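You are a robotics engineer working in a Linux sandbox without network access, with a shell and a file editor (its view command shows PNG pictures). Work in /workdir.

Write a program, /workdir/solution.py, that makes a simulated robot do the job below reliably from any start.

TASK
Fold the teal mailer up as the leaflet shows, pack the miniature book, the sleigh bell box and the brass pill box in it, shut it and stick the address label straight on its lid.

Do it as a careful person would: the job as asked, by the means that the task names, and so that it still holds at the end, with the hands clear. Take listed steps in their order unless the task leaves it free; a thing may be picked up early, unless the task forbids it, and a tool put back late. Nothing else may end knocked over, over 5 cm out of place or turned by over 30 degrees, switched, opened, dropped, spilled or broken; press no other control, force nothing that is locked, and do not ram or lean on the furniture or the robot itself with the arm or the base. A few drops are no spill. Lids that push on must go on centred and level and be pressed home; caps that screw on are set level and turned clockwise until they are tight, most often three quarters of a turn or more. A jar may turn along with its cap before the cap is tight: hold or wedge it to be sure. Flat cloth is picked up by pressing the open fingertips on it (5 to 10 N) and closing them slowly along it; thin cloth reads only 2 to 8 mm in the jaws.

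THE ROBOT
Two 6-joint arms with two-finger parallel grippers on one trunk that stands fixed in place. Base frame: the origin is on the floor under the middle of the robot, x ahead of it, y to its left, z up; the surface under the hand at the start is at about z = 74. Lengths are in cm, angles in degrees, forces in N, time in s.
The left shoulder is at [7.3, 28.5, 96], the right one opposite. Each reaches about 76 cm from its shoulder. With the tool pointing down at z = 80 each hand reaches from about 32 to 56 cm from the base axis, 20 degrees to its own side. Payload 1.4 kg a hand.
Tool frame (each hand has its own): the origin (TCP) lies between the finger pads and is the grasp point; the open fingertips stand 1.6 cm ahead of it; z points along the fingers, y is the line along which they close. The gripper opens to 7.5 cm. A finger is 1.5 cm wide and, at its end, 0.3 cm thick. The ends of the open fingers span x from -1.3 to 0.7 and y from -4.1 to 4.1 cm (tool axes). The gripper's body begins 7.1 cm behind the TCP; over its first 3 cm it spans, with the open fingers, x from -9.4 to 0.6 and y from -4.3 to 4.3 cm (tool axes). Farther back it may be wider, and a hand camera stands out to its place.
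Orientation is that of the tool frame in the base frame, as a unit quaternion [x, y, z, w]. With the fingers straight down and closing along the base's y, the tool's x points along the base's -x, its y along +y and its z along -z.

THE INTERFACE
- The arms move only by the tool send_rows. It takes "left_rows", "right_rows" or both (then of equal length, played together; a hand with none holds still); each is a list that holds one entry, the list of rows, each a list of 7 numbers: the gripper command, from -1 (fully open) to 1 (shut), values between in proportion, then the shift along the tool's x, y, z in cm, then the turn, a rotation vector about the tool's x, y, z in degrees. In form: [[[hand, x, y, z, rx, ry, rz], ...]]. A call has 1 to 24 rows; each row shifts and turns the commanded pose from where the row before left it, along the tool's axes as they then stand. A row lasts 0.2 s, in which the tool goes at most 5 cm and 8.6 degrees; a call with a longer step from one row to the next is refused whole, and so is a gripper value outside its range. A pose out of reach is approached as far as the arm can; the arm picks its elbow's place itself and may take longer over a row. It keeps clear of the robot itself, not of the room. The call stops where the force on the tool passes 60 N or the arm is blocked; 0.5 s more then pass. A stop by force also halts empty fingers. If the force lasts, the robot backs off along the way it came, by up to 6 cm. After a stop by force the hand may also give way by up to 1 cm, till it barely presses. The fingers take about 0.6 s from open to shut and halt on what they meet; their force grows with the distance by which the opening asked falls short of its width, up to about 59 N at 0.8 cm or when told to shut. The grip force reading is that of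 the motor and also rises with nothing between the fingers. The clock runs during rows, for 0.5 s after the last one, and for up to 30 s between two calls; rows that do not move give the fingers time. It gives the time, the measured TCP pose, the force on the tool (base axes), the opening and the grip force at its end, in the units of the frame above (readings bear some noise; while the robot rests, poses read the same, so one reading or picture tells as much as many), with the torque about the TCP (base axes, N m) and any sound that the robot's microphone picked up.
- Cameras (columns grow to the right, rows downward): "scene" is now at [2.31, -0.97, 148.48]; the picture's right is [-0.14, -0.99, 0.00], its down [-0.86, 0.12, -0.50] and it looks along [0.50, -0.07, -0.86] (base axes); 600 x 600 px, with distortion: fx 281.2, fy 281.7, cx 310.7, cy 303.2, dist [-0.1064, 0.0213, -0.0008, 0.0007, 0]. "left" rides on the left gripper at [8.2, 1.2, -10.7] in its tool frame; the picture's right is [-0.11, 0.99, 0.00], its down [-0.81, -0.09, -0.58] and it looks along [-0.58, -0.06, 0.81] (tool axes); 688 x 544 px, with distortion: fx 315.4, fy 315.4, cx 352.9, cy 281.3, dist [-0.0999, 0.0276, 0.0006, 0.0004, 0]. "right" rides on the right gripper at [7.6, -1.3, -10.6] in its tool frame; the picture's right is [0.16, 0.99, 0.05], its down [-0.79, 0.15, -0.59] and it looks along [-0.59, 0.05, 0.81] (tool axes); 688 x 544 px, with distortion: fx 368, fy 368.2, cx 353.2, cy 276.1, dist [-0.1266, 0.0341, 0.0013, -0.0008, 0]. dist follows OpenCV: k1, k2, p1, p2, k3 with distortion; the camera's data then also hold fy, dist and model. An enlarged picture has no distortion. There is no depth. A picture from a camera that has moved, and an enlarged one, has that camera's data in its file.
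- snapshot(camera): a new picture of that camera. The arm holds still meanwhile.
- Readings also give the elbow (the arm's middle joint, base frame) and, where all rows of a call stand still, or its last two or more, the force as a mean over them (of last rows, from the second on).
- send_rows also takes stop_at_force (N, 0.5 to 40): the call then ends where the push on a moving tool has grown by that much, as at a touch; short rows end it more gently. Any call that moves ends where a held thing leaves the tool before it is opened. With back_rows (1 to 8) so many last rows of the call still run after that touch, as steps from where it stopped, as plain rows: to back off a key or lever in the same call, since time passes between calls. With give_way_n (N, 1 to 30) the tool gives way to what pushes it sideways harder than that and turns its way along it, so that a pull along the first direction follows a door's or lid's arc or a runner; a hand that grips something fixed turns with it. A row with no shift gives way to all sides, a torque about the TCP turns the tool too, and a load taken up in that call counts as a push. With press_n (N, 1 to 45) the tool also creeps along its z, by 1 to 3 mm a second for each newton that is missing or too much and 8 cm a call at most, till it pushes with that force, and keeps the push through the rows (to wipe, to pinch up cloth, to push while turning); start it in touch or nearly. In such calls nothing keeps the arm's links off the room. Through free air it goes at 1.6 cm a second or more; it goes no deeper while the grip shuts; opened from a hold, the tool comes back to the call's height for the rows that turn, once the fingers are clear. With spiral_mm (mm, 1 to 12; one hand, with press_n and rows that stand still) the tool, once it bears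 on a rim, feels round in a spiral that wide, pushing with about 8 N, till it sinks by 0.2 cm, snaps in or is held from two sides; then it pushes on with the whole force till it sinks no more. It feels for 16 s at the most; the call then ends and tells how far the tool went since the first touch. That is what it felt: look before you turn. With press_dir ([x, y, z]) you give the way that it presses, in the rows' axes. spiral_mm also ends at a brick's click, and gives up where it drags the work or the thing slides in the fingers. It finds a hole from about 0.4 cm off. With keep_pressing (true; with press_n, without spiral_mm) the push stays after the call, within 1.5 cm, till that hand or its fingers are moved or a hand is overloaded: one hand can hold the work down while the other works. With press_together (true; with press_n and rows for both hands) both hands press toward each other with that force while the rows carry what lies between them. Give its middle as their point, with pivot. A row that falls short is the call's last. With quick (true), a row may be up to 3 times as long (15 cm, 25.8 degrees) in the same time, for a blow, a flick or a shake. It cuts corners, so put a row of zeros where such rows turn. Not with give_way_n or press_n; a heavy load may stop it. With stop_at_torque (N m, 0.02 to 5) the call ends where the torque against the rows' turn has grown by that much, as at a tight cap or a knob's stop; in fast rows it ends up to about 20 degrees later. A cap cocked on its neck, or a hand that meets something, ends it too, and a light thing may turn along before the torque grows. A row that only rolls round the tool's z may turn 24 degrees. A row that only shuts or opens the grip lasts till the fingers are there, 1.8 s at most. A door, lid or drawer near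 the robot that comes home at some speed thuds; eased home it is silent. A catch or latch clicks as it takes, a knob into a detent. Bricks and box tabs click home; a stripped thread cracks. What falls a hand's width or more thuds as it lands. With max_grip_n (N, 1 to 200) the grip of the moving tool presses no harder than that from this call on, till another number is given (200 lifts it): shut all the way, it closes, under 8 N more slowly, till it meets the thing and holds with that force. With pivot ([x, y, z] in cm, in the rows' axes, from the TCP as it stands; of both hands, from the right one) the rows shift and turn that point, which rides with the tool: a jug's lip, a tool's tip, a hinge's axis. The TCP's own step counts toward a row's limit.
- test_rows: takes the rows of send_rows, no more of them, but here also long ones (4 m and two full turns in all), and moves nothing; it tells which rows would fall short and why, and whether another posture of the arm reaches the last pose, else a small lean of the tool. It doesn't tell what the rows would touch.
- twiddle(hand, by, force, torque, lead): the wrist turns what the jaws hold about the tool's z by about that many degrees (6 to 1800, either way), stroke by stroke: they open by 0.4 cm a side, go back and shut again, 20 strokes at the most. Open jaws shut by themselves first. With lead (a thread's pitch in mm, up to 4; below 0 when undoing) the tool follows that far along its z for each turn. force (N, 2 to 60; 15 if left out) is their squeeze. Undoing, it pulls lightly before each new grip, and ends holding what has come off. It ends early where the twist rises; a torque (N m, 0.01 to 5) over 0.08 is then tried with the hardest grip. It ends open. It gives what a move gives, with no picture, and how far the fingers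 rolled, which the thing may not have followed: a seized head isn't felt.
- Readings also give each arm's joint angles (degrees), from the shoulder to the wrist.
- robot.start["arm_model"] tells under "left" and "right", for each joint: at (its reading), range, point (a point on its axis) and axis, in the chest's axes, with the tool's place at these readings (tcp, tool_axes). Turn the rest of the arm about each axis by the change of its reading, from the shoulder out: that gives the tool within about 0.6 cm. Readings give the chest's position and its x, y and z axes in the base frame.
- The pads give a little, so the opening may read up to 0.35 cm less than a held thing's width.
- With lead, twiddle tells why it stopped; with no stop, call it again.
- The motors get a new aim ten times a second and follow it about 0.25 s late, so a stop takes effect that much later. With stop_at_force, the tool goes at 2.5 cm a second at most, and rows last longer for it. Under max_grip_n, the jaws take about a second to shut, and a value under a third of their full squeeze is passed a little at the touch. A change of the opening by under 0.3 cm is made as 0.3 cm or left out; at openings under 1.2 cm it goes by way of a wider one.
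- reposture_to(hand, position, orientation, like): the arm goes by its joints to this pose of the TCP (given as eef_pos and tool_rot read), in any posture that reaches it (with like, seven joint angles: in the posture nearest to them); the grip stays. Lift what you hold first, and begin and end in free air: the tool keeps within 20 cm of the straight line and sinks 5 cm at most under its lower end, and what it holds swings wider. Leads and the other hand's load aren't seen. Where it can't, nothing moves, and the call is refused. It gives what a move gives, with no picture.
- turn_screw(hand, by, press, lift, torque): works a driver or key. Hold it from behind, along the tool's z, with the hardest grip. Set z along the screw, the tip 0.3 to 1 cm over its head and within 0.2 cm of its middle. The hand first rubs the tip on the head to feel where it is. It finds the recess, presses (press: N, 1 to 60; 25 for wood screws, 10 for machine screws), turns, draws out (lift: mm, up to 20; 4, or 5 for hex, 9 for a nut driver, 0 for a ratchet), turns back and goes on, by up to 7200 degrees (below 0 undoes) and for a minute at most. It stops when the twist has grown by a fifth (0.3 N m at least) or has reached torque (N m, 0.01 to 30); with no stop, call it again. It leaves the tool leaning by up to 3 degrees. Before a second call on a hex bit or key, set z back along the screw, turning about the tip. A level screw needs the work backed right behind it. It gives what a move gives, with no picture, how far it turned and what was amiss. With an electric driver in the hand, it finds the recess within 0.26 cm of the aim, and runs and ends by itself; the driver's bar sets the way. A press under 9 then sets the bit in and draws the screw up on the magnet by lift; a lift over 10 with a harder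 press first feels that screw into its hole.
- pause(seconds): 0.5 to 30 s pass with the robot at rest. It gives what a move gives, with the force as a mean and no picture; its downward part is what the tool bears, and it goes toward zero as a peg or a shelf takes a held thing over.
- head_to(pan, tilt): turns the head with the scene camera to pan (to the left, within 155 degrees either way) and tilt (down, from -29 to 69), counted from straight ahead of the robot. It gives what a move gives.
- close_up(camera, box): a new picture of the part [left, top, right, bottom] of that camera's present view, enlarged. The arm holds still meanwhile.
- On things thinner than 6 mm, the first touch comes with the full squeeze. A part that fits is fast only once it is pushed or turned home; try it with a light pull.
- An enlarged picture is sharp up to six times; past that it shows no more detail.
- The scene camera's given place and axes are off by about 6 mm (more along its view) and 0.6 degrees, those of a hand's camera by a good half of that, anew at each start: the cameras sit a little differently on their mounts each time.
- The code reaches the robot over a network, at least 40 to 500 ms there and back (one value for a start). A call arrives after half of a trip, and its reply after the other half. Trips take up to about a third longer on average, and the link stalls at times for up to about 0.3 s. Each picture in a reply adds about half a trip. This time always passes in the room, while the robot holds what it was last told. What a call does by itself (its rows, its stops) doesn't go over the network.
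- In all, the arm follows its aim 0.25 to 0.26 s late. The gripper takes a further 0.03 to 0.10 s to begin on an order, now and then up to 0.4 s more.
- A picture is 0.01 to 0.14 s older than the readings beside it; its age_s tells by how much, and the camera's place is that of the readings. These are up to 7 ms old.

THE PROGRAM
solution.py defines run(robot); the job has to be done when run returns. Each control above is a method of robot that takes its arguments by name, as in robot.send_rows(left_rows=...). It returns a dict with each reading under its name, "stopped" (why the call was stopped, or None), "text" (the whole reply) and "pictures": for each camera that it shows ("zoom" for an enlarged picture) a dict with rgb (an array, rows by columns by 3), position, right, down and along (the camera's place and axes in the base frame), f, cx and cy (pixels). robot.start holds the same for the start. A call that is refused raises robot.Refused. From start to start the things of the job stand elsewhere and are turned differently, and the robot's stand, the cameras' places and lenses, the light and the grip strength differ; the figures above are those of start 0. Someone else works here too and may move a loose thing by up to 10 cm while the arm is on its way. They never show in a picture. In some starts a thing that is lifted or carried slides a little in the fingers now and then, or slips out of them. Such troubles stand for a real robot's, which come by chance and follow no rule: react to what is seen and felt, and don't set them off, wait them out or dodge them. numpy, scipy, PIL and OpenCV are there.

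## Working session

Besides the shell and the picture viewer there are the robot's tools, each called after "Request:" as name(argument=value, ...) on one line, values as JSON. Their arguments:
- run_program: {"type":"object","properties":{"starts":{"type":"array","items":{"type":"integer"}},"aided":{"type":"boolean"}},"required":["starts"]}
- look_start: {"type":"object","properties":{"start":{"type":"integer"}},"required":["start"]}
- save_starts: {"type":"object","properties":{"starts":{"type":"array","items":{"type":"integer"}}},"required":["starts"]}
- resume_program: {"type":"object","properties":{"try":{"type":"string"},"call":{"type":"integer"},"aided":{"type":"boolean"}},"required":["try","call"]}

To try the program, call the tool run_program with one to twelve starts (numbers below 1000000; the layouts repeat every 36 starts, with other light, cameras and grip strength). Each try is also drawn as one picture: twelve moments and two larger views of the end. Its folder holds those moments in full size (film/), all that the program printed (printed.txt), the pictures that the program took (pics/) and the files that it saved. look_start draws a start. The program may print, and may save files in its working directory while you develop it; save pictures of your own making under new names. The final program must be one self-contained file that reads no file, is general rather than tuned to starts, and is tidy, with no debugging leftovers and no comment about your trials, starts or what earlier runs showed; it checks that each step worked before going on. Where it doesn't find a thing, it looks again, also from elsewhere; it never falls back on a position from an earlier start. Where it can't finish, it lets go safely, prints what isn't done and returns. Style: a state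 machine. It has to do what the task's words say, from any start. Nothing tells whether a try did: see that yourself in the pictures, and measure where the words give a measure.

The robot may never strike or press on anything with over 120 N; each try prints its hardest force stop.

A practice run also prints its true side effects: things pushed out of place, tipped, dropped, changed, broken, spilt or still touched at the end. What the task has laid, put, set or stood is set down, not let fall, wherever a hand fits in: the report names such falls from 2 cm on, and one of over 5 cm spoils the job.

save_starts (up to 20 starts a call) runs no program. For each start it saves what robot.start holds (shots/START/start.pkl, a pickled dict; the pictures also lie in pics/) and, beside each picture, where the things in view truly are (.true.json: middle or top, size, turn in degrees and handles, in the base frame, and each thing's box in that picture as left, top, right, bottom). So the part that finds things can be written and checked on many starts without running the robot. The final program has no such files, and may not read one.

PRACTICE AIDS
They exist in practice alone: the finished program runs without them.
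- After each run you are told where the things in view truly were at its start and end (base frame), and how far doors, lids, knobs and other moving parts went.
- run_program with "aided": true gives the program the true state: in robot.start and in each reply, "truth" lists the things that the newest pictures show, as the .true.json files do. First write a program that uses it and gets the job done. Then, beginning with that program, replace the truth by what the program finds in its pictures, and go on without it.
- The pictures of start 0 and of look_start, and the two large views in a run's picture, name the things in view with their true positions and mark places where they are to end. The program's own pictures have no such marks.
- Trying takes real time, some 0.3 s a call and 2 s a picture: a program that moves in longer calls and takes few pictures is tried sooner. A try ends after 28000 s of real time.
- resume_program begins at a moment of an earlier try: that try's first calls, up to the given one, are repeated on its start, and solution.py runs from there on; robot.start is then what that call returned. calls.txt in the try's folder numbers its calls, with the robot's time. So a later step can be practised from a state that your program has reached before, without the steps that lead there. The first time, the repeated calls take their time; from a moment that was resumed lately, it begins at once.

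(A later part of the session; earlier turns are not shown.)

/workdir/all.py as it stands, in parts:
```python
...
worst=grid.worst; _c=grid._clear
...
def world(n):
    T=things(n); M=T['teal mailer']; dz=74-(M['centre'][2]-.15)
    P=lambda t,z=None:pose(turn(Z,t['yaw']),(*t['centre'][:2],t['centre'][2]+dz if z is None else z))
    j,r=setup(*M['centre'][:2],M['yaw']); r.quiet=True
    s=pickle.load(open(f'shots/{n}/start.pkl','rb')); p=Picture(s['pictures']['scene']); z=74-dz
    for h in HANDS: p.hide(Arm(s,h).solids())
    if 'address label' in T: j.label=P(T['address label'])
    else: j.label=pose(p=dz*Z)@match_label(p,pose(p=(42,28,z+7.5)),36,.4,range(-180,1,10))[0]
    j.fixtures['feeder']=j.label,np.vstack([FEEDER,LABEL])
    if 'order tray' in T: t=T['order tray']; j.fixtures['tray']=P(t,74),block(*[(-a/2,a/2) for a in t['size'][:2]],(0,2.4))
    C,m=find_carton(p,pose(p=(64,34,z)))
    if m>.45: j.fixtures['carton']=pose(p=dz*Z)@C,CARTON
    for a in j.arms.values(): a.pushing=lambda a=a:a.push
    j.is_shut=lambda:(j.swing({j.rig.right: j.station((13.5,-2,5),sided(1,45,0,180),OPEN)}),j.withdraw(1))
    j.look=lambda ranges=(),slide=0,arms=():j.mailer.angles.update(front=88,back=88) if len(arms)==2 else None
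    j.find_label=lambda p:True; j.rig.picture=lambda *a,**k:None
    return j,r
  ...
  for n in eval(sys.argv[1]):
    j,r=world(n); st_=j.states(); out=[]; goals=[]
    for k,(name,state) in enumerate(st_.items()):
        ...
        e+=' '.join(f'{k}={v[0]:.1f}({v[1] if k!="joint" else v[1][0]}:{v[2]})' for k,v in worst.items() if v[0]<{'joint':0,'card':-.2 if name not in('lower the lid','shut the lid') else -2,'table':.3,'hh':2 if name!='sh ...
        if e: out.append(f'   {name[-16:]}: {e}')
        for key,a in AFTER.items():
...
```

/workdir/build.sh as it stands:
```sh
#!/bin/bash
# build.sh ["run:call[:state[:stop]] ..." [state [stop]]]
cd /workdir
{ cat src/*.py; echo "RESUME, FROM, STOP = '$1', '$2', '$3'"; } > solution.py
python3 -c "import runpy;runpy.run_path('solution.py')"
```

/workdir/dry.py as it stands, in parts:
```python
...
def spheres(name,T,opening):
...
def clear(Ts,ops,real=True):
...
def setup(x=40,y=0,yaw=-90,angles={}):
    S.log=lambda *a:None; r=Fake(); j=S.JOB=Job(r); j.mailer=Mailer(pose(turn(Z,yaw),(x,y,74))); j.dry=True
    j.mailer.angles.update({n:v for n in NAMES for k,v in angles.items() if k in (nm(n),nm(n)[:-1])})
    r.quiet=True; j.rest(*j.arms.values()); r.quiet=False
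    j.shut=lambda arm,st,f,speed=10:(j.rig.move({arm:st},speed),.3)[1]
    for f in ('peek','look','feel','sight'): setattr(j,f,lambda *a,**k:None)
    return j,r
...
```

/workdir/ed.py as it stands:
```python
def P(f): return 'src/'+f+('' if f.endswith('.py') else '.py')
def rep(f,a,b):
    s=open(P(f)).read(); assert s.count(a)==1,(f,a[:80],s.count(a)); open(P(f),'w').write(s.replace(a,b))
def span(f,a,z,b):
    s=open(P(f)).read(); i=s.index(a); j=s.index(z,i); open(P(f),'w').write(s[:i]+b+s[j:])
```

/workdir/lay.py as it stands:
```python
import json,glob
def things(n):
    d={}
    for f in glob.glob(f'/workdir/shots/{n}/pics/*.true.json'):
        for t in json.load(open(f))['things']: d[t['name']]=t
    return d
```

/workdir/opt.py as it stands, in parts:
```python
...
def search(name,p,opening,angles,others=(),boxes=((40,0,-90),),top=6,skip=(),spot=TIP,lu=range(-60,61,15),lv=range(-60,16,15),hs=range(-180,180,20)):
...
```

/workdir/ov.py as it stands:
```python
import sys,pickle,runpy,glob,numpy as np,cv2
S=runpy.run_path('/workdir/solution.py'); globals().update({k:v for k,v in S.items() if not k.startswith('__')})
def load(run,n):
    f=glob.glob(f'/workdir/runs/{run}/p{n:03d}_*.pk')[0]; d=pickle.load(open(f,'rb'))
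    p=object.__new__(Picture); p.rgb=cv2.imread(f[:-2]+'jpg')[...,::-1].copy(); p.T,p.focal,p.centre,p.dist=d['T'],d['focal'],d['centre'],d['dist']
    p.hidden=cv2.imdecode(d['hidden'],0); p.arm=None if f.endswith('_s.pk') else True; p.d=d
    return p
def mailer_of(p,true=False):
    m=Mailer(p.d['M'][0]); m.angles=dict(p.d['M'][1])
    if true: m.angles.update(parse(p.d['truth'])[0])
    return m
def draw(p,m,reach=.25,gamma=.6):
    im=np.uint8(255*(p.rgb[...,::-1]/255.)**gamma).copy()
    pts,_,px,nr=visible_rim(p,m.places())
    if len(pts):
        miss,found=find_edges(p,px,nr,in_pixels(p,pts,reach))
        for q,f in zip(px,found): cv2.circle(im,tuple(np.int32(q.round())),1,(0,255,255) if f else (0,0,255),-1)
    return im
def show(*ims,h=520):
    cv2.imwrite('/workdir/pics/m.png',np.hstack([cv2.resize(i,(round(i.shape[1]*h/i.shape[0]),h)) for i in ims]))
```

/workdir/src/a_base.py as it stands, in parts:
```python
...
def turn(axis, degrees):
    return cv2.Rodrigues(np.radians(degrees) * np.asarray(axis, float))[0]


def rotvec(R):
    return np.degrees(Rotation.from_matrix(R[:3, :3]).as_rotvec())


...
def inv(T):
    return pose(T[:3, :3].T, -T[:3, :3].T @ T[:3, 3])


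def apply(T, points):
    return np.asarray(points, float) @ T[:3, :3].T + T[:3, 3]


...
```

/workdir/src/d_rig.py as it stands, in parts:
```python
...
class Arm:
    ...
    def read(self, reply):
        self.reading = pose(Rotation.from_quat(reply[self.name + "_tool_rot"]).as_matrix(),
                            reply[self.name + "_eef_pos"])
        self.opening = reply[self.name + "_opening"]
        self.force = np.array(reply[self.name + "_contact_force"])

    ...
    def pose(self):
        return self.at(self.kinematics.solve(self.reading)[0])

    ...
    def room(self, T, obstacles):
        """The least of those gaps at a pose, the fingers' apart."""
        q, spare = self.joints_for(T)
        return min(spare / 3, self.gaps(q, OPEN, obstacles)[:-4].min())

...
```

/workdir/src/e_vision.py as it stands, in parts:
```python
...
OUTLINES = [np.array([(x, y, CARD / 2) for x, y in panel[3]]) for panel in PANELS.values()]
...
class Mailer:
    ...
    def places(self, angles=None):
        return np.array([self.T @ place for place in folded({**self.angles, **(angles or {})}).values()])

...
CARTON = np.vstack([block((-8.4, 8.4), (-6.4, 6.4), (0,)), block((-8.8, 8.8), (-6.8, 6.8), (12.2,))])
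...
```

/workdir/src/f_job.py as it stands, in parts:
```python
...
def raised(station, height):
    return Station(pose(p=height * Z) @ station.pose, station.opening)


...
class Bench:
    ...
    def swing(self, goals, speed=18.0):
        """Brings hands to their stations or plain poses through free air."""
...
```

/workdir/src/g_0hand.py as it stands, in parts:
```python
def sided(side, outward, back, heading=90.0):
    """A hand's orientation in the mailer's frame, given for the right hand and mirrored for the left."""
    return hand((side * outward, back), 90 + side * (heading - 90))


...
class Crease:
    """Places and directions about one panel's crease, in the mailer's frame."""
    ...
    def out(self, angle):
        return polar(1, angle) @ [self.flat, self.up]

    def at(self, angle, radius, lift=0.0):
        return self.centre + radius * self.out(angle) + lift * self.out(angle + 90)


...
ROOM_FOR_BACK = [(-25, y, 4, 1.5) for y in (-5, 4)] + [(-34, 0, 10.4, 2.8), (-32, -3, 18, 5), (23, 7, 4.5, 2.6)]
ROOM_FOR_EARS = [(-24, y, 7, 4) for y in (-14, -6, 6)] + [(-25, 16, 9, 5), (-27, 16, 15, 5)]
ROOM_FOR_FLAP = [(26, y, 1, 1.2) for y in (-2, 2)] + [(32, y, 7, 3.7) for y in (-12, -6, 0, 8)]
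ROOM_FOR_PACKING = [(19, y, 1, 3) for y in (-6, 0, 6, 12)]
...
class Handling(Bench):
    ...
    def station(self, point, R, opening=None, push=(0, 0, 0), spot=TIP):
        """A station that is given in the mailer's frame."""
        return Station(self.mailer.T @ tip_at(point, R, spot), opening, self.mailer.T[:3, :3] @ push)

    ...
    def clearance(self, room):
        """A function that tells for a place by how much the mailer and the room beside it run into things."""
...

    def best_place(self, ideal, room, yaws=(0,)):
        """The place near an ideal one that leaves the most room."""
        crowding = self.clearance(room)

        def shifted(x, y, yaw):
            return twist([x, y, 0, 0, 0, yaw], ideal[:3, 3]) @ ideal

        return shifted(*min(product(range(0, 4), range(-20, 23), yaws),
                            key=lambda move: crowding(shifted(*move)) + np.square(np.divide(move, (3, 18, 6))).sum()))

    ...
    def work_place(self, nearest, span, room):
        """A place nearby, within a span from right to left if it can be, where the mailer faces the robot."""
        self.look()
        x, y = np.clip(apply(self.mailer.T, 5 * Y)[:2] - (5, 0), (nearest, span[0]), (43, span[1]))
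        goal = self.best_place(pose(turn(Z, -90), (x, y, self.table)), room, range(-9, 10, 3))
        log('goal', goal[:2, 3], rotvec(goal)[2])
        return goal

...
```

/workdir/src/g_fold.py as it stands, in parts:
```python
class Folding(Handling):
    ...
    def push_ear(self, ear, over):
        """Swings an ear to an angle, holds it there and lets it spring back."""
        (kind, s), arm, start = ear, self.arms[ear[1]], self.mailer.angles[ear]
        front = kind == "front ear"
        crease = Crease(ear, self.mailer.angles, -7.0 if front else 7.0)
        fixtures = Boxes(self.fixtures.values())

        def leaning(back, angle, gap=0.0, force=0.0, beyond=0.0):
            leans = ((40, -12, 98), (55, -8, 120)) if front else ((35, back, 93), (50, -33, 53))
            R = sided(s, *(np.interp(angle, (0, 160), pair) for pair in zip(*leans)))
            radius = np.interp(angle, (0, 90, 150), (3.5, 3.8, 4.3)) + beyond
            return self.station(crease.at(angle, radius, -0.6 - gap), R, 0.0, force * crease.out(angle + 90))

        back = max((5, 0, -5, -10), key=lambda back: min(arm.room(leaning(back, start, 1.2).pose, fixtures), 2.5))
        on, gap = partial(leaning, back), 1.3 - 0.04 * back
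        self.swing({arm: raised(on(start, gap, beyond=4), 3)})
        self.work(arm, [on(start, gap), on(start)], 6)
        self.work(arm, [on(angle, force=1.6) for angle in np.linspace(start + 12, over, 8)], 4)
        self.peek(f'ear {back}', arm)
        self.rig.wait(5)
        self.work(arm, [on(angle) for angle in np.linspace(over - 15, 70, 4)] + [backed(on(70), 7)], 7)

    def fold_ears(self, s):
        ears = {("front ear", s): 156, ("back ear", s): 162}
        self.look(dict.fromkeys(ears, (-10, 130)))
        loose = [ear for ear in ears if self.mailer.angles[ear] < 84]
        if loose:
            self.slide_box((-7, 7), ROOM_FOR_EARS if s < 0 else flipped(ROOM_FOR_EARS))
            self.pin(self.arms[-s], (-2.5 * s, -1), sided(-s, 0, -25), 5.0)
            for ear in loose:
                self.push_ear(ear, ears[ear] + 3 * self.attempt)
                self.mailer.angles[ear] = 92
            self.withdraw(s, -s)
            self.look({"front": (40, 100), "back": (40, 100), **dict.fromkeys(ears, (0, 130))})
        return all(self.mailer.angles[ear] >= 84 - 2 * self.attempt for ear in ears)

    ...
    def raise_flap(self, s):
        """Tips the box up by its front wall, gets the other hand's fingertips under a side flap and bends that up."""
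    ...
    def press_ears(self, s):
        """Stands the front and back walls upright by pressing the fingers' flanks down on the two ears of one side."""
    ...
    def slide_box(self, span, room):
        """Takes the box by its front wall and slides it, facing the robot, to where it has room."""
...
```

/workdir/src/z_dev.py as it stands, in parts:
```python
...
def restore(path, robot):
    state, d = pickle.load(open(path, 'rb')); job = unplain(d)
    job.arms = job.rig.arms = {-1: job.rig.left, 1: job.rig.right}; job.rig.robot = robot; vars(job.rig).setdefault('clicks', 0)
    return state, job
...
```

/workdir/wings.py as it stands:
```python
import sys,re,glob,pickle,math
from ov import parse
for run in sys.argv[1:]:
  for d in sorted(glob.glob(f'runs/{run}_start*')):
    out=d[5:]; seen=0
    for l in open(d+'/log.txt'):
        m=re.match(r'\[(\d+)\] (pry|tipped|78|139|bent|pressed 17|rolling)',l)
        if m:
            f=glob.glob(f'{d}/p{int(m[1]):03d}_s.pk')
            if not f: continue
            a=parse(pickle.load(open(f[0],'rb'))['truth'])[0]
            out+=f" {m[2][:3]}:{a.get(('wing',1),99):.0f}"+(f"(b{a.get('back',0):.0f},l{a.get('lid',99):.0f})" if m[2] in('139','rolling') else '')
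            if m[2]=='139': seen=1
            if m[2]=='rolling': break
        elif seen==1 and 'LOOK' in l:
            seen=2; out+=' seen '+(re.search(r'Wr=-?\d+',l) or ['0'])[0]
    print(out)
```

```bash
cd /workdir && cat > e.py <<'E'
from ed import *
rep('g_0hand','''ROOM_FOR_EARS = [(-24, y, 7, 4) for y in (-14, -6, 6)] + [(-25, 16, 9, 5), (-27, 16, 15, 5)]''',
'''ROOM_FOR_EARS = [(-24, y, 7, 4) for y in (-14, -6, 6, 11)] + [(-25, 16, 9, 5), (-27, 16, 15, 5), (-18, 13, 9, 4)]''')
rep('g_0hand','''[(32, y, 7, 3.7) for y in (-12, -6, 0, 8)]''','''[(32, y, 7, 3.7) for y in (-12, -6, 0, 8)] + [(-24, 4, 15, 4.5)]''')
span('g_fold','''        def leaning(back, angle, gap''','''        self.swing({arm: raised(on(start, gap, beyond=4), 3)})''','''        def leaning(swerve, angle, gap=0.0, force=0.0, beyond=0.0):
            leans = ((40, swerve - 12, 98), (55, -8, 120)) if front else ((35, 5 - swerve, 93), (50, -33, 53))
            R = sided(s, *(np.interp(angle, (0, 160), pair) for pair in zip(*leans)))
            radius = np.interp(angle, (0, 90, 150), (3.5, 3.8, 4.3)) + beyond
            return self.station(crease.at(angle, radius, -0.6 - gap), R, 0.0, force * crease.out(angle + 90))

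        def merit(swerve):
            stations = leaning(swerve, start, 1.2), raised(leaning(swerve, start, 1.2, beyond=4), 3)
            return min(2.2, *(arm.room(station.pose, fixtures) for station in stations)) - 0.03 * swerve

        swerve = max(range(0, 36, 5), key=merit)
        on, gap = partial(leaning, swerve), 1.1 + 0.04 * swerve
''')
rep('g_fold',"f'ear {back}'","f'ear {swerve} {merit(swerve):.1f}'")
E
python3 e.py && ./build.sh && cat > t.py <<'E'
from all import *
import ov
def dryjob(run,ck):
    st_,J=ov.restore(f'runs/{run}/ck{ck:03d}.pkl',None); dz=74-J.table
    j,r=world(0); up=pose(p=dz*Z)
    j.mailer.T=up@J.mailer.T; j.mailer.angles=dict(J.mailer.angles); j.fixtures={k:(up@T,c) for k,(T,c) in J.fixtures.items()}
    j.peek=lambda t,*a:print('  ',t,end='') if 'ear' in str(t) else 0
    return j,r
if __name__=='__main__':
  for run,ck in (('116_start26',236),('116_start8',234),('116_start61',250)):
    j,r=dryjob(run,ck)
    for f in (lambda:j.fold_ears(-1),lambda:j.slide_box((-3,10),ROOM_FOR_FLAP),lambda:j.raise_flap(1),lambda:j.press_ears(-1)):
        worst.clear()
        try: f()
        except Trouble as e: print(e)
        print(run,j.mailer.T[:2,3].round(1),round(rotvec(j.mailer.T)[2]),{k:(round(float(v[0]),1),str(v[1])) for k,v in worst.items() if k in('fix','chest')})
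E
cp t.py dj.py; python3 t.py
```

```text
   ear 0 -0.5   ear 30 -2.2116_start26 [42.2  9. ] -81 {'chest': (2.7, 'Lcam'), 'fix': (-2.8, 'lfing/carton')}
116_start26 [42.2 -0.2] -90 {'chest': (12.2, 'Rcarr'), 'fix': (16.6, 'rcarr/feeder')}
116_start26 [42.2 -0.2] -90 {'chest': (11.7, 'Lbody'), 'fix': (2.7, 'rfing/tray')}
116_start26 [42.2 -0.2] -90 {'chest': (15.9, 'Lupper'), 'fix': (3.1, 'lj5/carton')}
   ear 0 1.0   ear 25 1.5116_start8 [40.5  3. ] -84 {'chest': (2.1, 'Lcam'), 'fix': (1.4, 'lcam/feeder')}
116_start8 [40.5  3.6] -90 {'chest': (11.3, 'Rcarr'), 'fix': (16.3, 'rfing/tray')}
116_start8 [40.5  3.6] -90 {'chest': (10.5, 'Rcam'), 'fix': (2.3, 'rfing/tray')}
116_start8 [40.5  3.6] -90 {'chest': (16.2, 'Lupper'), 'fix': (5.4, 'lbody/feeder')}
   ear 0 2.1   ear 5 -0.1116_start61 [40.6  3.5] -99 {'chest': (3.7, 'Rcam'), 'fix': (-1.0, 'lbody/carton')}
116_start61 [40.6  6.8] -84 {'chest': (11.4, 'Rbody'), 'fix': (16.1, 'rfing/tray')}
116_start61 [40.6  6.8] -84 {'chest': (10.8, 'Lbody'), 'fix': (1.5, 'rfing/tray')}
116_start61 [40.6  6.8] -84 {'chest': (16.2, 'Lbody'), 'fix': (2.8, 'lj5/carton')}
```

```bash
cd /workdir && cat > t.py <<'E'
from dj import *
ims=[]
for run,ck in (('116_start26',236),('116_start8',234),('116_start61',250)):
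    j,r=dryjob(run,ck); im=np.full((420,660,3),255,np.uint8); px=lambda p:np.int32(np.c_[330-6*p[:,1],540-6*p[:,0]])
    for k,(T,c) in j.fixtures.items(): cv2.polylines(im,[cv2.convexHull(px(apply(T,c)))],True,(0,0,200),1)
    for P,o in zip(j.mailer.places(),OUTLINES): cv2.polylines(im,[px(apply(P,o))],True,(150,120,0),1)
    for b in ROOM_FOR_EARS: cv2.circle(im,tuple(px(apply(j.mailer.T,np.array([b[:3]],float)))[0].tolist()),int(6*b[3]),(0,160,0))
    ims.append(im); c=j.clearance(ROOM_FOR_EARS)
    for yaw in (-99,-90,-81): print(run,yaw,[round(c(pose(turn(Z,yaw),(j.mailer.T[0,3],y,74))),0) for y in range(-14,11,2)])
cv2.imwrite('pics/m.png',np.hstack(ims))
E
python3 t.py | sed 's/np.float64//g; s/[()]//g; s/\.0//g'
```

```text
116_start26 -99 [226, 159, 77, 46, 26, 40, 67, 77, 103, 136, 97, 104, 87]
116_start26 -90 [255, 154, 105, 77, 80, 78, 113, 125, 87, 57, 62, 64, 44]
116_start26 -81 [232, 195, 115, 69, 54, 65, 70, 55, 32, 26, 35, 26, 38]
116_start8 -99 [193, 172, 165, 146, 98, 73, 71, 73, 68, 57, 47, 38, 54]
116_start8 -90 [242, 257, 278, 201, 147, 93, 55, 26, 14, 10, 15, 34, 69]
116_start8 -81 [249, 279, 283, 206, 134, 76, 34, 9, 0, 1, 5, 18, 58]
116_start61 -99 [279, 278, 245, 242, 275, 175, 127, 55, 13, 8, 24, 47, 72]
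116_start61 -90 [263, 285, 292, 265, 232, 185, 95, 56, 30, 41, 70, 77, 106]
116_start61 -81 [287, 289, 223, 255, 289, 192, 120, 71, 64, 77, 86, 126, 108]
```

View /workdir/pics/m.png

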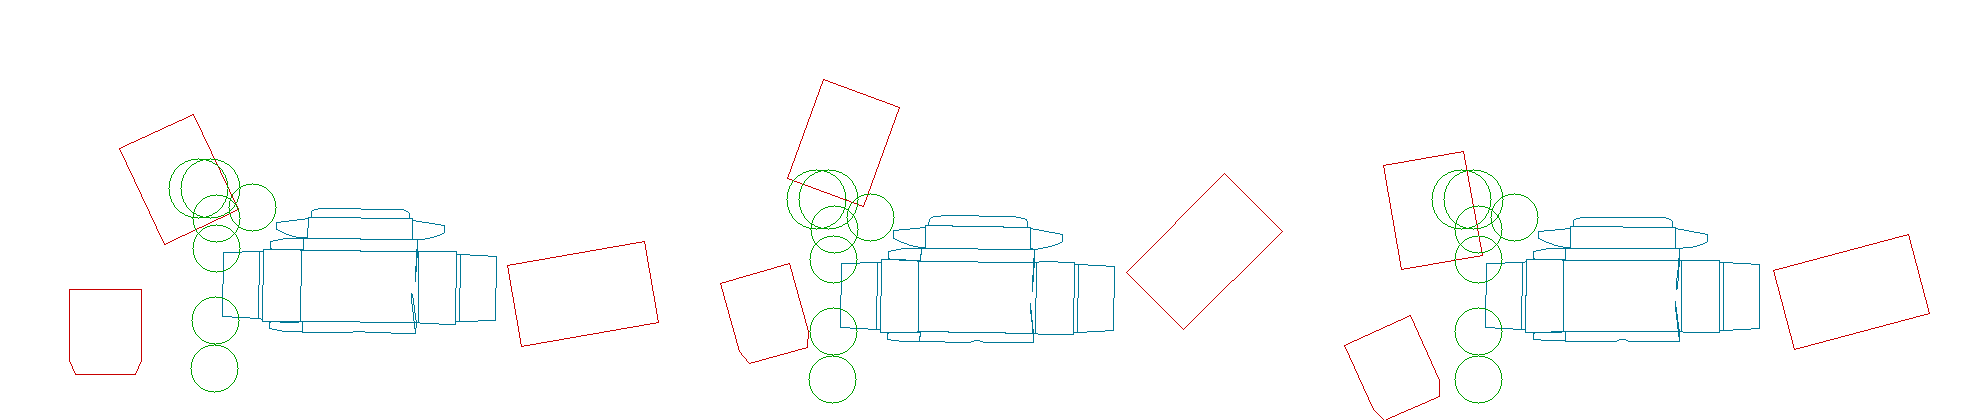

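```bash
cd /workdir && cat > t.py <<'E'
from dry import *
j,r=setup(40.5,-3,-90,dict(front=82,back=79,FEl=92)); r.quiet=True
arm=j.rig.left; cr=Crease(('back ear',-1),j.mailer.angles,7.0)
for out,back,head in ((35,5,93),(35,-15,93),(35,-30,93),(35,-30,70),(40,-30,53),(35,-15,53),(30,-20,30),(35,-10,20),(30,-10,0),(30,5,0),(25,0,0)):
  row=[]
  for gap,beyond,up,ang in ((1.1+.05*(5-back),4,3,0),(1.1+.05*(5-back),0,0,0),(0,0,0,40),(0,0,0,80),(0,0,0,120),(0,0,0,162)):
    R=sided(-1,*(np.interp(ang,(0,160),p) for p in zip((out,back,head),(50,-33,53))))
    T=raised(j.station(cr.at(ang,np.interp(ang,(0,90,150),(3.5,3.8,4.3))+beyond,-.6-gap),R),up).pose
    a,t=spheres('left',T,0); p=apply(inv(j.mailer.T),a[:,:3]); low=p[:,2]-a[:,3]<13.5
    c=clear({'left':T,'right':j.rig.right.aim},{'left':0,'right':0}); k=np.argmax(np.where(low,p[:,1]+a[:,3],-99))
    row.append((f"y{p[k,1]+a[k,3]:.0f}@{p[k,0]:.0f} x{(p[low,0]-a[low,3]).min():.0f} " if ang==0 else '')+f"{c['card'][0]:.1f}{c['card'][1][1:] if c['card'][0]<1.5 else ''} t{c['table'][0]:.1f} j{c['joint'][0]:.0f}")
  print((out,back,head),' | '.join(row).replace('99.0','-'))
E
python3 t.py
```

```text
(35, 5, 93) y18@-24 x-28 4.8 t8.0 j19 | y21@-22 x-26 1.2body/Wl t5.0 j19 | 1.7 t5.7 j19 | 2.0 t5.5 j19 | 1.7 t4.3 j19 | -0.2carr/BEl t2.2 j19
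(35, -15, 93) y16@-22 x-28 4.8 t8.2 j19 | y16@-18 x-26 0.9body/Wl t5.2 j19 | 2.4 t5.5 j19 | 2.9 t5.0 j19 | 2.1 t4.0 j19 | -0.2carr/BEl t2.2 j19
(35, -30, 93) y14@-23 x-28 5.0 t5.9 j19 | y14@-19 x-26 1.0body/Wl t2.9 j19 | 3.4 t4.0 j19 | 3.8 t4.5 j19 | 2.5 t3.7 j19 | -0.2carr/BEl t2.2 j19
(35, -30, 70) y14@-24 x-31 5.5 t7.2 j19 | y14@-20 x-28 1.7 t4.2 j19 | 4.6 t4.6 j19 | 4.3 t4.2 j19 | 2.6 t3.6 j19 | -0.2carr/BEl t2.2 j19
(40, -30, 53) y14@-26 x-34 6.7 t6.3 j19 | y14@-22 x-30 2.0 t3.3 j19 | 4.6 t3.8 j19 | 4.3 t3.6 j19 | 2.4 t3.1 j19 | -0.2carr/BEl t2.2 j19
(35, -15, 53) y16@-25 x-32 5.8 t6.8 j19 | y16@-21 x-29 2.1 t3.8 j19 | 3.9 t4.3 j19 | 3.6 t4.0 j19 | 2.1 t3.3 j19 | -0.2carr/BEl t2.2 j19
(30, -20, 30) y14@-27 x-32 5.8 t6.0 j19 | y14@-23 x-28 2.0 t3.0 j19 | 4.4 t3.5 j19 | 4.4 t3.5 j19 | 2.3 t3.0 j19 | -0.2carr/BEl t2.2 j19
(35, -10, 20) y14@-28 x-34 6.5 t4.4 j19 | y15@-26 x-30 2.5 t1.4 j19 | 2.1 t2.1 j19 | 3.9 t2.5 j19 | 2.0 t2.4 j19 | -0.2carr/BEl t2.2 j19
(30, -10, 0) y12@-29 x-32 6.3 t4.8 j19 | y13@-25 x-29 2.2 t1.8 j14 | 2.0 t1.9 j19 | 2.0 t2.1 j19 | 2.3 t2.2 j19 | -0.2carr/BEl t2.2 j19
(30, 5, 0) y13@-23 x-32 3.4 t5.1 j19 | y17@-25 x-29 -0.3cam/Wl t2.1 j19 | 2.0 t1.9 j19 | 1.9 t2.0 j19 | 1.9 t2.3 j19 | -0.2carr/BEl t2.2 j19
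(25, 0, 0) y12@-22 x-30 3.1 t6.1 j19 | y15@-24 x-28 0.4cam/Wl t3.1 j16 | 3.2 t2.7 j19 | 4.0 t2.5 j19 | 2.1 t2.5 j19 | -0.2carr/BEl t2.2 j19
```

```bash
cd /workdir && cat > e.py <<'E'
from ed import *
rep('g_0hand',''' + [(-25, 16, 9, 5), (-27, 16, 15, 5), (-18, 13, 9, 4)]''',''' + [(-19, 11, 9, 4)]''')
rep('g_0hand','''    def best_place(self, ideal, room, yaws=(0,)):''','''    def best_place(self, ideal, room, yaws=(0,), nearer=0.0):''')
rep('g_0hand','''product(range(0, 4), range(-20, 23), yaws)''','''product((-nearer, 0, 1, 2, 3), range(-20, 23), yaws)''')
rep('g_0hand','''room, range(-9, 10, 3))''','''room, range(-9, 10, 3), x - nearest)''')
rep('g_fold','1.1 + 0.04 * swerve','1.1 + 0.05 * swerve')
E
python3 e.py && ./build.sh && python3 dj.py | grep ear; sed -i "s/        if e: out.append(f'   {name\[-16:\]}: {e}')/        if 'left ears in' in name: goals.append(f'E({j.mailer.T[0,3]:.0f},{j.mailer.T[1,3]:.0f},{rotvec(j.mailer.T)[2]:.0f}) {sw[-2:]}')\n        if e and ('box to' not in name or len(sys.argv)<3): out.append(f'   {name[-16:]}: {e}')/; s/out=\[\]; goals=\[\]/out=[]; goals=[]; sw=[]; j.peek=lambda t,*a:sw.append(t[4:]) if 'ear' in str(t) else 0/" all.py; (python3 all.py "range(0,18)" "left ears in,right side" > a0.txt 2>&1 & python3 all.py "range(18,36)" "left ears in,right side" > a1.txt 2>&1; wait); cat a0.txt a1.txt | cut -c1-100 | sed -E 's/(\] \([^)]*\)).*/\1/'
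```

```text
   ear 5 2.0   ear 35 -0.3116_start26 [40.5 -5. ] -84 {'chest': (2.8, 'Lcam'), 'fix': (0.1, 'lbody/carton')}
   ear 35 0.3   ear 35 1.2116_start8 [40.5  2.1] -91 {'chest': (3.5, 'Rcam'), 'fix': (0.4, 'lcarr/carton')}
   ear 0 2.1   ear 5 -0.1116_start61 [40.6  3.5] -99 {'chest': (3.7, 'Rcam'), 'fix': (-1.0, 'lbody/carton')}
0 (43,-3,-90) E(43,-3,-90) ['0 2.2', '0 2.2'] (43,-3,-90)
1 (40,-8,-90) E(40,-8,-90) ['0 2.2', '25 1.5'] (40,-3,-90)
   the left ears in: chest=2.0(Rcam:1468)
2 (40,-2,-90) E(40,-4,-90) ['0 1.9', '0 2.2'] (40,-4,-90)
3 (40,-3,-90) E(40,-3,-90) ['0 2.2', '0 2.0'] (40,-3,-90)
4 (43,2,-87) E(44,2,-93) ['0 2.2', '35 -0.7'] (40,4,-90)
   the left ears in: fix=-0.3(lcarr/carton:1466)
5 (42,5,-90) E(42,5,-90) ['0 2.2', '0 2.2'] (42,5,-90)
6 (40,6,-90) E(40,6,-90) ['0 2.2', '0 2.2'] (40,8,-90)
7 (40,-2,-90) E(40,-2,-90) ['0 2.2', '0 2.2'] (40,-2,-90)
8 (40,2,-90) E(40,2,-90) ['0 1.0', '0 2.2'] (40,2,-90)
9 (40,13,-90) E(40,13,-90) ['0 2.2', '0 2.2'] (40,13,-90)
10 (40,-8,-90) E(40,-10,-90) ['0 1.1', '0 2.2'] (40,-6,-90)
11 (40,5,-90) E(40,5,-90) ['0 2.2', '0 2.2'] (40,5,-90)
12 (43,-3,-90) E(43,-9,-90) ['0 2.2', '20 1.6'] (43,-3,-90)
13 (40,5,-90) E(40,5,-90) ['0 2.2', '0 2.2'] (40,5,-90)
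14 (40,5,-90) E(40,5,-90) ['0 2.2', '0 2.2'] (40,5,-90)
15 (42,-0,-90) E(42,-0,-90) ['0 2.2', '35 1.2'] (42,-0,-90)
16 (40,-7,-90) E(40,-11,-90) ['0 2.2', '0 2.2'] (40,-5,-90)
17 (43,3,-90) E(43,3,-90) ['0 2.2', '0 2.2'] (43,3,-90)
18 (43,10,-90) E(43,10,-90) ['0 2.2', '5 2.1'] (43,10,-90)
19 (42,1,-90) E(42,1,-90) ['0 2.2', '35 0.3'] (42,3,-90)
20 (43,1,-90) E(43,1,-90) ['0 1.6', '35 0.1'] (43,1,-90)
21 (43,-1,-90) E(43,-1,-90) ['0 2.2', '0 2.2'] (43,-1,-90)
   he right side up: fix=-0.1(rfing/tray:1502)
22 (41,1,-90) E(41,1,-90) ['0 2.2', '0 1.8'] (41,1,-90)
23 (40,5,-90) E(40,5,-90) ['0 2.2', '0 2.2'] (40,5,-90)
24 (40,3,-90) E(40,3,-90) ['0 2.2', '0 2.2'] (40,5,-90)
25 (40,3,-90) E(40,3,-90) ['0 2.2', '0 2.2'] (40,3,-90)
26 (40,-3,-90) E(40,-3,-90) ['0 2.2', '0 2.2'] (40,-3,-90)
27 (40,-8,-90) E(40,-8,-90) ['0 2.2', '0 2.2'] (40,-6,-90)
   the left ears in: chest=2.0(Rcam:1468)
28 (43,-3,-90) E(43,-3,-90) ['0 2.2', '0 2.2'] (43,-3,-90)
29 (40,-0,-90) E(40,-0,-90) ['0 2.0', '0 2.2'] (40,-0,-90)
30 (44,13,-90) E(44,13,-84) ['0 0.3', '35 1.1'] (43,15,-90)
31 (40,16,-90) E(40,16,-90) ['30 1.2', '0 2.2'] (40,16,-90)
32 (40,2,-90) E(40,2,-90) ['0 0.9', '0 2.2'] (40,2,-90)
33 (40,-3,-90) E(40,-3,-90) ['0 2.2', '0 2.2'] (40,-1,-90)
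34 (40,-12,-90) E(40,-12,-90) ['0 1.8', '0 2.2'] (40,-12,-90)
35 (40,4,-90) E(40,4,-90) ['0 2.2', '0 2.2'] (40,4,-90)
```

```bash
cd /workdir && cat > e.py <<'E'
from ed import *
rep('g_fold','max(range(0, 36, 5), key=merit)','max(range(0, 16 if front else 36, 5), key=merit)')
E
python3 e.py && ./build.sh && cat > t.py <<'E'
import ov,glob,re,pickle,numpy as np
out={}
for f in sorted(glob.glob('runs/*_start*/ck00[6-9].pkl')):
    n=int(re.search(r'start(\d+)',f)[1])%36
    try: _,J=ov.restore(f,None)
    except Exception as e: continue
    if 'carton' in getattr(J,'fixtures',{}):
        T=J.fixtures['carton'][0].copy(); T[2,3]=74; out[n]=T
pickle.dump(out,open('cartons.pkl','wb')); print({n:(*T[:2,3].round().astype(int).tolist(),round(ov.rotvec(T)[2])) for n,T in sorted(out.items())})
E
python3 t.py; python3 - <<'E'
s=open('/workdir/all.py').read()
s=s.replace("    for a in j.arms.values(): a.pushing","    K=pickle.load(open('cartons.pkl','rb'))\n    if n in K: j.fixtures['carton']=K[n],CARTON\n    for a in j.arms.values(): a.pushing")
open('/workdir/all.py','w').write(s)
E
grep -h "^\[8\] {" runs/11[2-6]_*/log.txt | grep -v carton | sed 's/array//g' | cut -c1-60; grep -L "carton" runs/11[2-6]_*/log.txt | tr '\n' ' '
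```

```text
{0: (80, 22, -170), 1: (66, 17, -160), 2: (54, 36, 15), 4: (65, 28, -85), 5: (66, 40, 30), 6: (65, 42, 45), 7: (56, 38, 170), 8: (66, 24, -20), 9: (56, 49, 155), 10: (61, 29, 150), 11: (54, 60, 115), 12: (79, 23, 95), 13: (56, 48, -155), 14: (61, 48, 75), 15: (68, 26, 120), 16: (63, 26, 50), 17: (66, 40, 115), 18: (71, 50, 90), 19: (76, 24, 165), 20: (61, 29, -160), 21: (75, 34, 90), 22: (64, 38, 75), 23: (58, 54, 80), 25: (55, 36, -170), 26: (60, 25, -155), 27: (69, 21, -160), 30: (66, 48, 70), 31: (55, 51, -155), 34: (62, 17, 60)}
[8] {'tray': (([ 38.6, -34.2]), 170)} 0.4 [(39.0, -33.8, 75.
runs/112_start30/log.txt runs/113_start7/log.txt runs/114_start9/log.txt runs/116_start24/log.txt 
```

```bash
cd /workdir && (python3 all.py "[1,2,4,7,8,10,15]" > a0.txt 2>&1 & python3 all.py "[16,20,25,26,27,34]" > a1.txt 2>&1; wait); cat a0.txt a1.txt | cut -c1-130
```

```text
1 (40,-9,-90) E(40,-7,-90) ['0 2.2', '35 0.9'] (40,-3,-90) (40,-10,-90) (40,-4,-90) (40,-4,-90) (42,6,-90)
2 (40,-2,-90) E(40,-4,-90) ['0 1.9', '0 2.2'] (40,-4,-90) (40,-11,-90) (40,-4,-90) (40,-4,-90) (42,6,-90)
4 (43,2,-87) E(40,1,-99) ['0 2.2', '35 -0.2'] (40,4,-90) (40,-9,-90) (40,0,-90) (40,0,-90) (42,6,-103)
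7 (40,-2,-90) E(40,-2,-90) ['0 2.2', '0 2.2'] (40,-2,-90) (40,-6,-90) (40,-6,-90) (40,-6,-90) (42,6,-90)
8 (40,2,-90) E(40,2,-90) ['0 1.0', '30 1.3'] (40,2,-90) (40,-5,-90) (40,-9,-90) (40,-9,-90) (42,6,-90)
10 (40,-8,-90) E(40,-10,-90) ['0 1.1', '0 2.2'] (40,-6,-90) (40,-18,-90) (40,-7,-90) (40,-7,-90) (42,6,-90)
15 (42,-0,-90) E(42,-0,-90) ['0 2.2', '25 1.5'] (42,-0,-90) (42,-6,-90) (42,-4,-90) (42,-4,-90) (42,6,-90)
16 (40,-7,-90) E(40,-11,-90) ['0 2.2', '0 2.2'] (40,-5,-90) (40,-19,-90) (40,-10,-90) (40,-10,-90) (42,6,-90)
20 (43,1,-90) E(40,-3,-87) ['0 2.2', '35 0.2'] (40,-0,-90) (40,-7,-90) (40,9,-87) (40,9,-87) (40,9,-87)
25 (40,3,-90) E(40,-0,-90) ['0 2.2', '0 1.6'] (40,-0,-90) (40,-7,-90) (40,-7,-90) (40,-7,-90) (42,6,-90)
26 (40,-3,-90) E(40,-11,-90) ['0 2.2', '35 0.2'] (40,-3,-90) (40,-11,-90) (40,-15,-90) (40,-15,-90) (42,6,-90)
27 (40,-8,-90) E(40,-8,-90) ['0 2.2', '0 2.2'] (40,-6,-90) (40,-15,-90) (40,-7,-90) (40,-7,-90) (42,6,-90)
   the left ears in: chest=2.0(Rcam:1468)
   el down straight: hh=-4.7(j5/neck:2060)
34 (40,-12,-90) E(40,-15,-90) ['0 2.2', '35 -1.0'] (40,-12,-90) (40,-23,-90) (40,-6,-87) (40,-6,-87) (42,0,-103)
   d the right wing: chest=2.1(Lcam:1801)
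   shut the lid: chest=1.8(Lcam:1180)
```

```bash
cd /workdir && cat src/j_label.py; sed -n 2060p solution.py
```

```text
ON_LID = pose(p=(0, -0.1, HIGH + CARD))


class Labelling(Closing):
    """Peels the label off its feeder by a front corner, lays it on the lid and presses it down."""

    corner, pinch, nip = 3.3, np.eye(3), (-1.9, 0.5)

    def on_label(self, frame, y, z, opening=0.0, push=(0, 0, 0)):
        """The left hand's station with its lower fingertip in line with the label's corner."""
        spot = fingertip(self.pinch, -Z - Y, opening)
        return Station(frame @ tip_at((self.corner, y, z), self.pinch, spot), opening, frame[:3, :3] @ push)

    def over_label(self, frame, opening, lift, force=0.0):
        """The left hand's station, stood upright, with its far fingertip over the label's middle strip."""
        R = turn(X, math.degrees(math.acos(abs(self.pinch[2, 1]))) - 98) @ self.pinch
        return Station(frame @ tip_at((self.corner, 1.2, lift), R, fingertip(R, Y, opening)), opening, -force * Z)

    def peeled(self, angle):
        """The frame of the label's pinched side once it is bent up by an angle."""
        side = np.sign(self.corner)
        return self.label @ about(side * LABEL_X / 3 * X, -side * Y, angle)

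    def plan_pinch(self, places):
        """Chooses how to pinch the label, and the first of the box's places at which the arm can lay it so."""
        arm, obstacles = self.rig.left, Boxes(self.fixtures.values())

        def merit(option):
            k, side, bend, skew = option
            self.corner, self.pinch = 3.3 * side, turn(X, -bend) @ pointing(turn(Z, skew) @ -Y, side * X)
            stations = [self.on_label(self.label, -5, 1, OPEN), self.on_label(self.label, -2, 8),
                        self.on_label(self.peeled(30), -2, 1),
                        self.on_label(places[k] @ ON_LID, 0.5, 8), self.on_label(places[k] @ ON_LID, -2, 0.5),
                        self.over_label(places[k] @ ON_LID, 3.0, 2.0)]
            room = min(1.6, *(arm.room(station.pose, obstacles) for station in stations))
            return room - 0.15 * k - 0.02 * bend - 0.02 * abs(skew)

        best = max(product(range(len(places)), (1, -1), (50, 60, 70, 77), (0, -15, 15, -30, 30)), key=merit)
        log('pinch', best, merit(best) + 1)
        merit(best)
        return places[best[0]]

    def face_label(self):
        """Turns the shut box, if need be, so that the left arm can bring the label onto it."""
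        self.look()
        if not self.find_label(self.rig.picture()):
            self.turn_head(*((15, 58), (0, 62))[self.attempt % 2])
            return False
        others = [self.best_place(pose(turn(Z, yaw), (42, 6, self.table)), []) for yaw in (-90, -103, -116, -129)]
        place = self.plan_pinch([self.mailer.T, *others])
        if place is self.mailer.T:
            return True
        self.drag(place, [[(s * 10.5, 0, 5, 90 - 90 * s) for s in (-1, 1)]], squeeze=7)
        return apart(self.mailer.T, place)[1] < 6

    def scoop_label(self):
        """Bends the label's overhanging strip up with the lower finger and shuts the fingers on it."""
        arm, at = self.rig.left, partial(self.on_label, self.label)
        sine, cosine = np.abs(self.pinch[1:, 1])
        depth, hinge = min(1.5, OPEN * cosine - 0.6), np.array([-LABEL_Y / 3, 0])
        under = [hinge + polar(2 * LABEL_Y / 3, 180 - angle) + (depth * cosine / sine + 0.45, -depth) for angle in (0, 15, 25, 36)]
        nip = hinge + 0.46 * np.array([-cosine, sine])
        self.swing({arm: at(-5.2, 2.5, OPEN)})
        self.rig.move({arm: [at(y, z, OPEN) for y, z in [(-5.2, -depth), *under]]}, 3)
        self.peek('scooped', arm)
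        self.rig.move({arm: [*[at(*nip + (-0.1, 0.05), 1.5)] * 3, *[at(*nip, 0, 1.5 * self.pinch[:, 2])] * 5]}, 2, max_grip_n=200)

    def peel_label(self):
        arm = self.rig.left
        if self.label_on_lid() is not None:
            return True
        if not self.find_label(self.rig.picture()):
            return False
        obstacles = self.obstacles(arm)
        views = [arm.within_reach(tip_at(self.label[:3, 3] + [1, 2, 6], turn(Z, heading) @ hand((-11, 4))), TIP, 6, 50)
                 for heading in (-70, -40, -100, 0, 90)]
        self.swing({arm: Station(max(views, key=lambda T: min(arm.room(T, obstacles), 3)), OPEN)})
        self.rig.wait()
        before = self.rig.picture(arm)
        label, _ = match_label(before, self.label, 3, 0.2, range(-20, 21, 2))
        label, match = match_label(before, label, 0.5, 0.07, np.arange(-1.5, 1.6, 0.5))
        log('label', label[:3, 3], rotvec(label)[2], match)
        if match < 0.25:
            raise Trouble("the label does not show in the hand's camera")
        self.label, at = label, partial(self.on_label, label)
        self.plan_pinch([self.mailer.T])
        self.scoop_label()
        self.nip = y, z = apply(inv(label) @ arm.pose(), TIP)[1:]
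        log('nip', y, z, arm.opening)
        for angle, force in ((6, 2), (12, 3), (18, 4), (24, 5), (30, 6), (30, 8)):
            self.rig.move({arm: [self.on_label(self.peeled(angle), y, z, 0, force * Z)] * 2}, 2)
            log('peel', angle, apply(inv(label) @ arm.pose(), TIP), arm.opening, arm.pushing())
            if force > 3 and arm.pushing()[2] < 0.45 * force:
                break
        else:
            raise Trouble("the label does not come off its feeder")
        self.rig.move({arm: [self.on_label(self.peeled(angle), y, z + 3), at(y - 0.5, 9)]}, 5)
        spots = (apply(label, block(range(-4, 5), rows, (0,))) for rows in ((0, 2, 4), (6, 7, 8)))
        (was, now), (_, bare) = ([np.median(sample(view.rgb, view.project(area)[None])) for view in (before, after)]
                                 for after in [self.rig.picture(arm)] for area in spots)
        log('peeled', was, now, bare, true_of('address label'), true_of('feeder'))
        if now > max(0.7 * was, 1.7 * bare):
            raise Trouble("the label is still on its feeder")
        return True

    def lay_label(self):
        """Sets the hanging label's far edge on the lid, lowers the rest and spreads the fingers to free its corner."""
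        arm, (y, z) = self.rig.left, self.nip
        if self.label_on_lid() is not None:
            return True
        at, holding = (partial(station, self.mailer.T @ ON_LID) for station in (self.on_label, self.over_label))

        def sloped(angle, lift=0.0):
            back, up = polar(4 * LABEL_Y / 3, angle)
            return at(y + 4 * LABEL_Y / 3 - back, z + up + lift)

        slope = math.degrees(math.acos(abs(self.pinch[2, 1])))
        self.rig.move({arm: [sloped(slope, 5)]}, 10)
        self.rig.move({arm: [sloped(slope, 1)]}, 5)
        self.rig.move({arm: [sloped(angle) for angle in np.linspace(slope, 0, 6)]}, 2)
        self.peek('laid', arm)
        log(true_of('address label'))
        self.rig.move({arm: [at(y, z + 0.2, 1.5), holding(3.0, 0.7), *[holding(3.0, -0.3, 8)] * 3]}, 3)
        self.peek('held', arm)
        log(true_of('address label'))
        self.rig.move({arm: [holding(opening, -0.3, 8) for opening in (*np.linspace(3.0, OPEN, 12), OPEN, OPEN)]}, 3)
        self.peek('off', arm)
        log(true_of('address label'))
        self.rig.move({arm: [holding(OPEN, 0.5), holding(OPEN, 5)]}, 4)
        self.withdraw(-1)
        return self.label_on_lid() is not None

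    def label_on_lid(self):
        """The label's pose on the lid as the head sees it, or None."""
        self.look(slide=3)
        picture = self.overview()
        label, match = match_sketch(picture, teal_of(picture)[..., 1] < 0.15, [(1.0, LABEL)], self.mailer.T @ ON_LID,
                                    3.5, 0.1, range(-12, 13))
        log('on lid', apply(inv(self.mailer.T), label[:3, 3]), rotvec(inv(self.mailer.T) @ label)[2], match, true_of('address label'))
        return label if match > 0.35 else None

    def press_label(self):
        arm, label = self.rig.right, self.label_on_lid()
        if label is None:
            return False
        stations = []
        for spot in apply(label, block((-3.3, 0, 3.3), (3.1, 0, -3.1), (0,))):
            up, down = (tip_at(spot + lift * Z, hand((-15, -10))) for lift in (1.5, -0.3))
            stations += [Station(up, 0.0), *[Station(down, 0.0, -4 * Z)] * 3, Station(up, 0.0)]
        self.swing({arm: raised(stations[0], 4)})
        self.rig.move({arm: stations + [raised(stations[-1], 4)]}, 4)
        self.withdraw(1)
        label = self.label_on_lid()
        return label is not None and apart(self.mailer.T, label)[1] < 6 and self.is_shut()
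        self.rig.move({arm: stations + [raised(stations[-1], 4)]}, 4)
```

```bash
cd /workdir && ./ly 116_start46 170 260 190 | grep -v "shut\|pin before\|sight\|miss" | head -30; python3 wings.py 116 | cut -c1-150
```

```text
[171] pry 68 Wr=70 @38.3,-8.3,-89 | [7.7 19.8 6.1] [-6.4 2.7 -4.5] 5.5
[174] tipshift [-0.05 -0.11 -0.04]
[174] LOOK [38.6 -8.2] -89.1 Wr=32 430/441 @38.3,-8.3,-89
[177] STATE crease the front wall 
[185] pinned | [-3.7 -8.2 -0.1] [1.4 0.5 -25.3] 0.0
[191] tipped front=44 back=6 Ol=4 Wr=26 @36.6,-8.4,-90 tilt44 | [11.2 9.5 18.2] [1.6 -1.9 1. ] 0.24
[199] LOOK [39.3 -7.4] -92.4 front=19 Wr=29 416/422 @39.0,-7.5,-93
[200] STATE raise the front wall 
[208] pinned | [0.6 4.3 -0.4] [1.1 0.1 -24.8] 0.0
[213] over front=135 @39.0,-7.6,-93 | [2.5 -2.6 3.4] [0.7 3.8 -3.6] 0.0
[219] LOOK [39.4 -7.5] -92.5 front=80 573/603 @39.0,-7.6,-93
[220] STATE raise the back wall 
[228] pinned | [-4.8 -1.6 -0.7] [1.4 0.6 -27.7] 0.0
[234] 78 front=80 back=84 Wr=21 @39.0,-7.6,-93 | [11.5 6.5 11.9] [0.9 -3.2 0.7] 0.26
[245] pinned | [-22.1 -1.2 -0.4] [0.3 0.3 -31. ] 7.49
[248] 139 BEl=-5 BEr=-5 Wr=-9 @38.6,-7.3,-95 tilt5 | [11.3 -3.1 9.6] [-2.5 1.1 -7.6] 0.26
[255] LOOK [38.9 -7.3] -94.6 front=80 back=80 Wr=11 543/571 back:1/8 @38.5,-7.3,-95
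[256] STATE lay the blank ready 
116_start12 pry:53 tip:28 78:15 139:-27(b0,l99) seen Wr=4 ben:3 pre:99 rol:3(b0,l99)
116_start14 pry:11 pry:68 tip:27 78:15 139:-23(b0,l99) seen Wr=5 ben:4 pre:99 rol:4(b0,l99)
116_start17 pry:11 pry:43 tip:28 78:16 139:-19(b0,l99) seen Wr=3 ben:3 pre:99 rol:3(b0,l99)
116_start18 pry:83 tip:28 78:15 139:-24(b0,l99) seen Wr=5 ben:5 pre:99 rol:5(b0,l99)
116_start22 pry:4 pry:84 tip:27 78:16 139:-22(b0,l99) seen Wr=5 ben:5 pre:99 rol:5(b0,l99)
116_start23 pry:56 tip:27 78:15 139:-21(b0,l99) seen Wr=5 ben:3 pre:99 rol:3(b0,l99)
116_start24 pry:51 tip:27 78:15 139:-23(b0,l99) seen Wr=3 ben:3 pre:99 rol:3(b0,l99)
116_start26 pry:46 tip:28 78:14 139:-23(b0,l99) seen Wr=3 ben:3 pre:99 rol:3(b0,l99)
116_start4 pry:46 tip:27 78:15 139:-23(b0,l99) seen Wr=4 ben:3 pre:99 rol:3(b0,l99)
116_start46 pry:70 tip:26 78:21 139:-9(b0,l99) seen Wr=11
116_start61 pry:61 tip:27 78:13 139:-25(b0,l99) seen Wr=4 ben:4 pre:99 rol:3(b0,l99)
116_start8 pry:51 tip:28 78:14 139:-23(b0,l99) seen Wr=3
```

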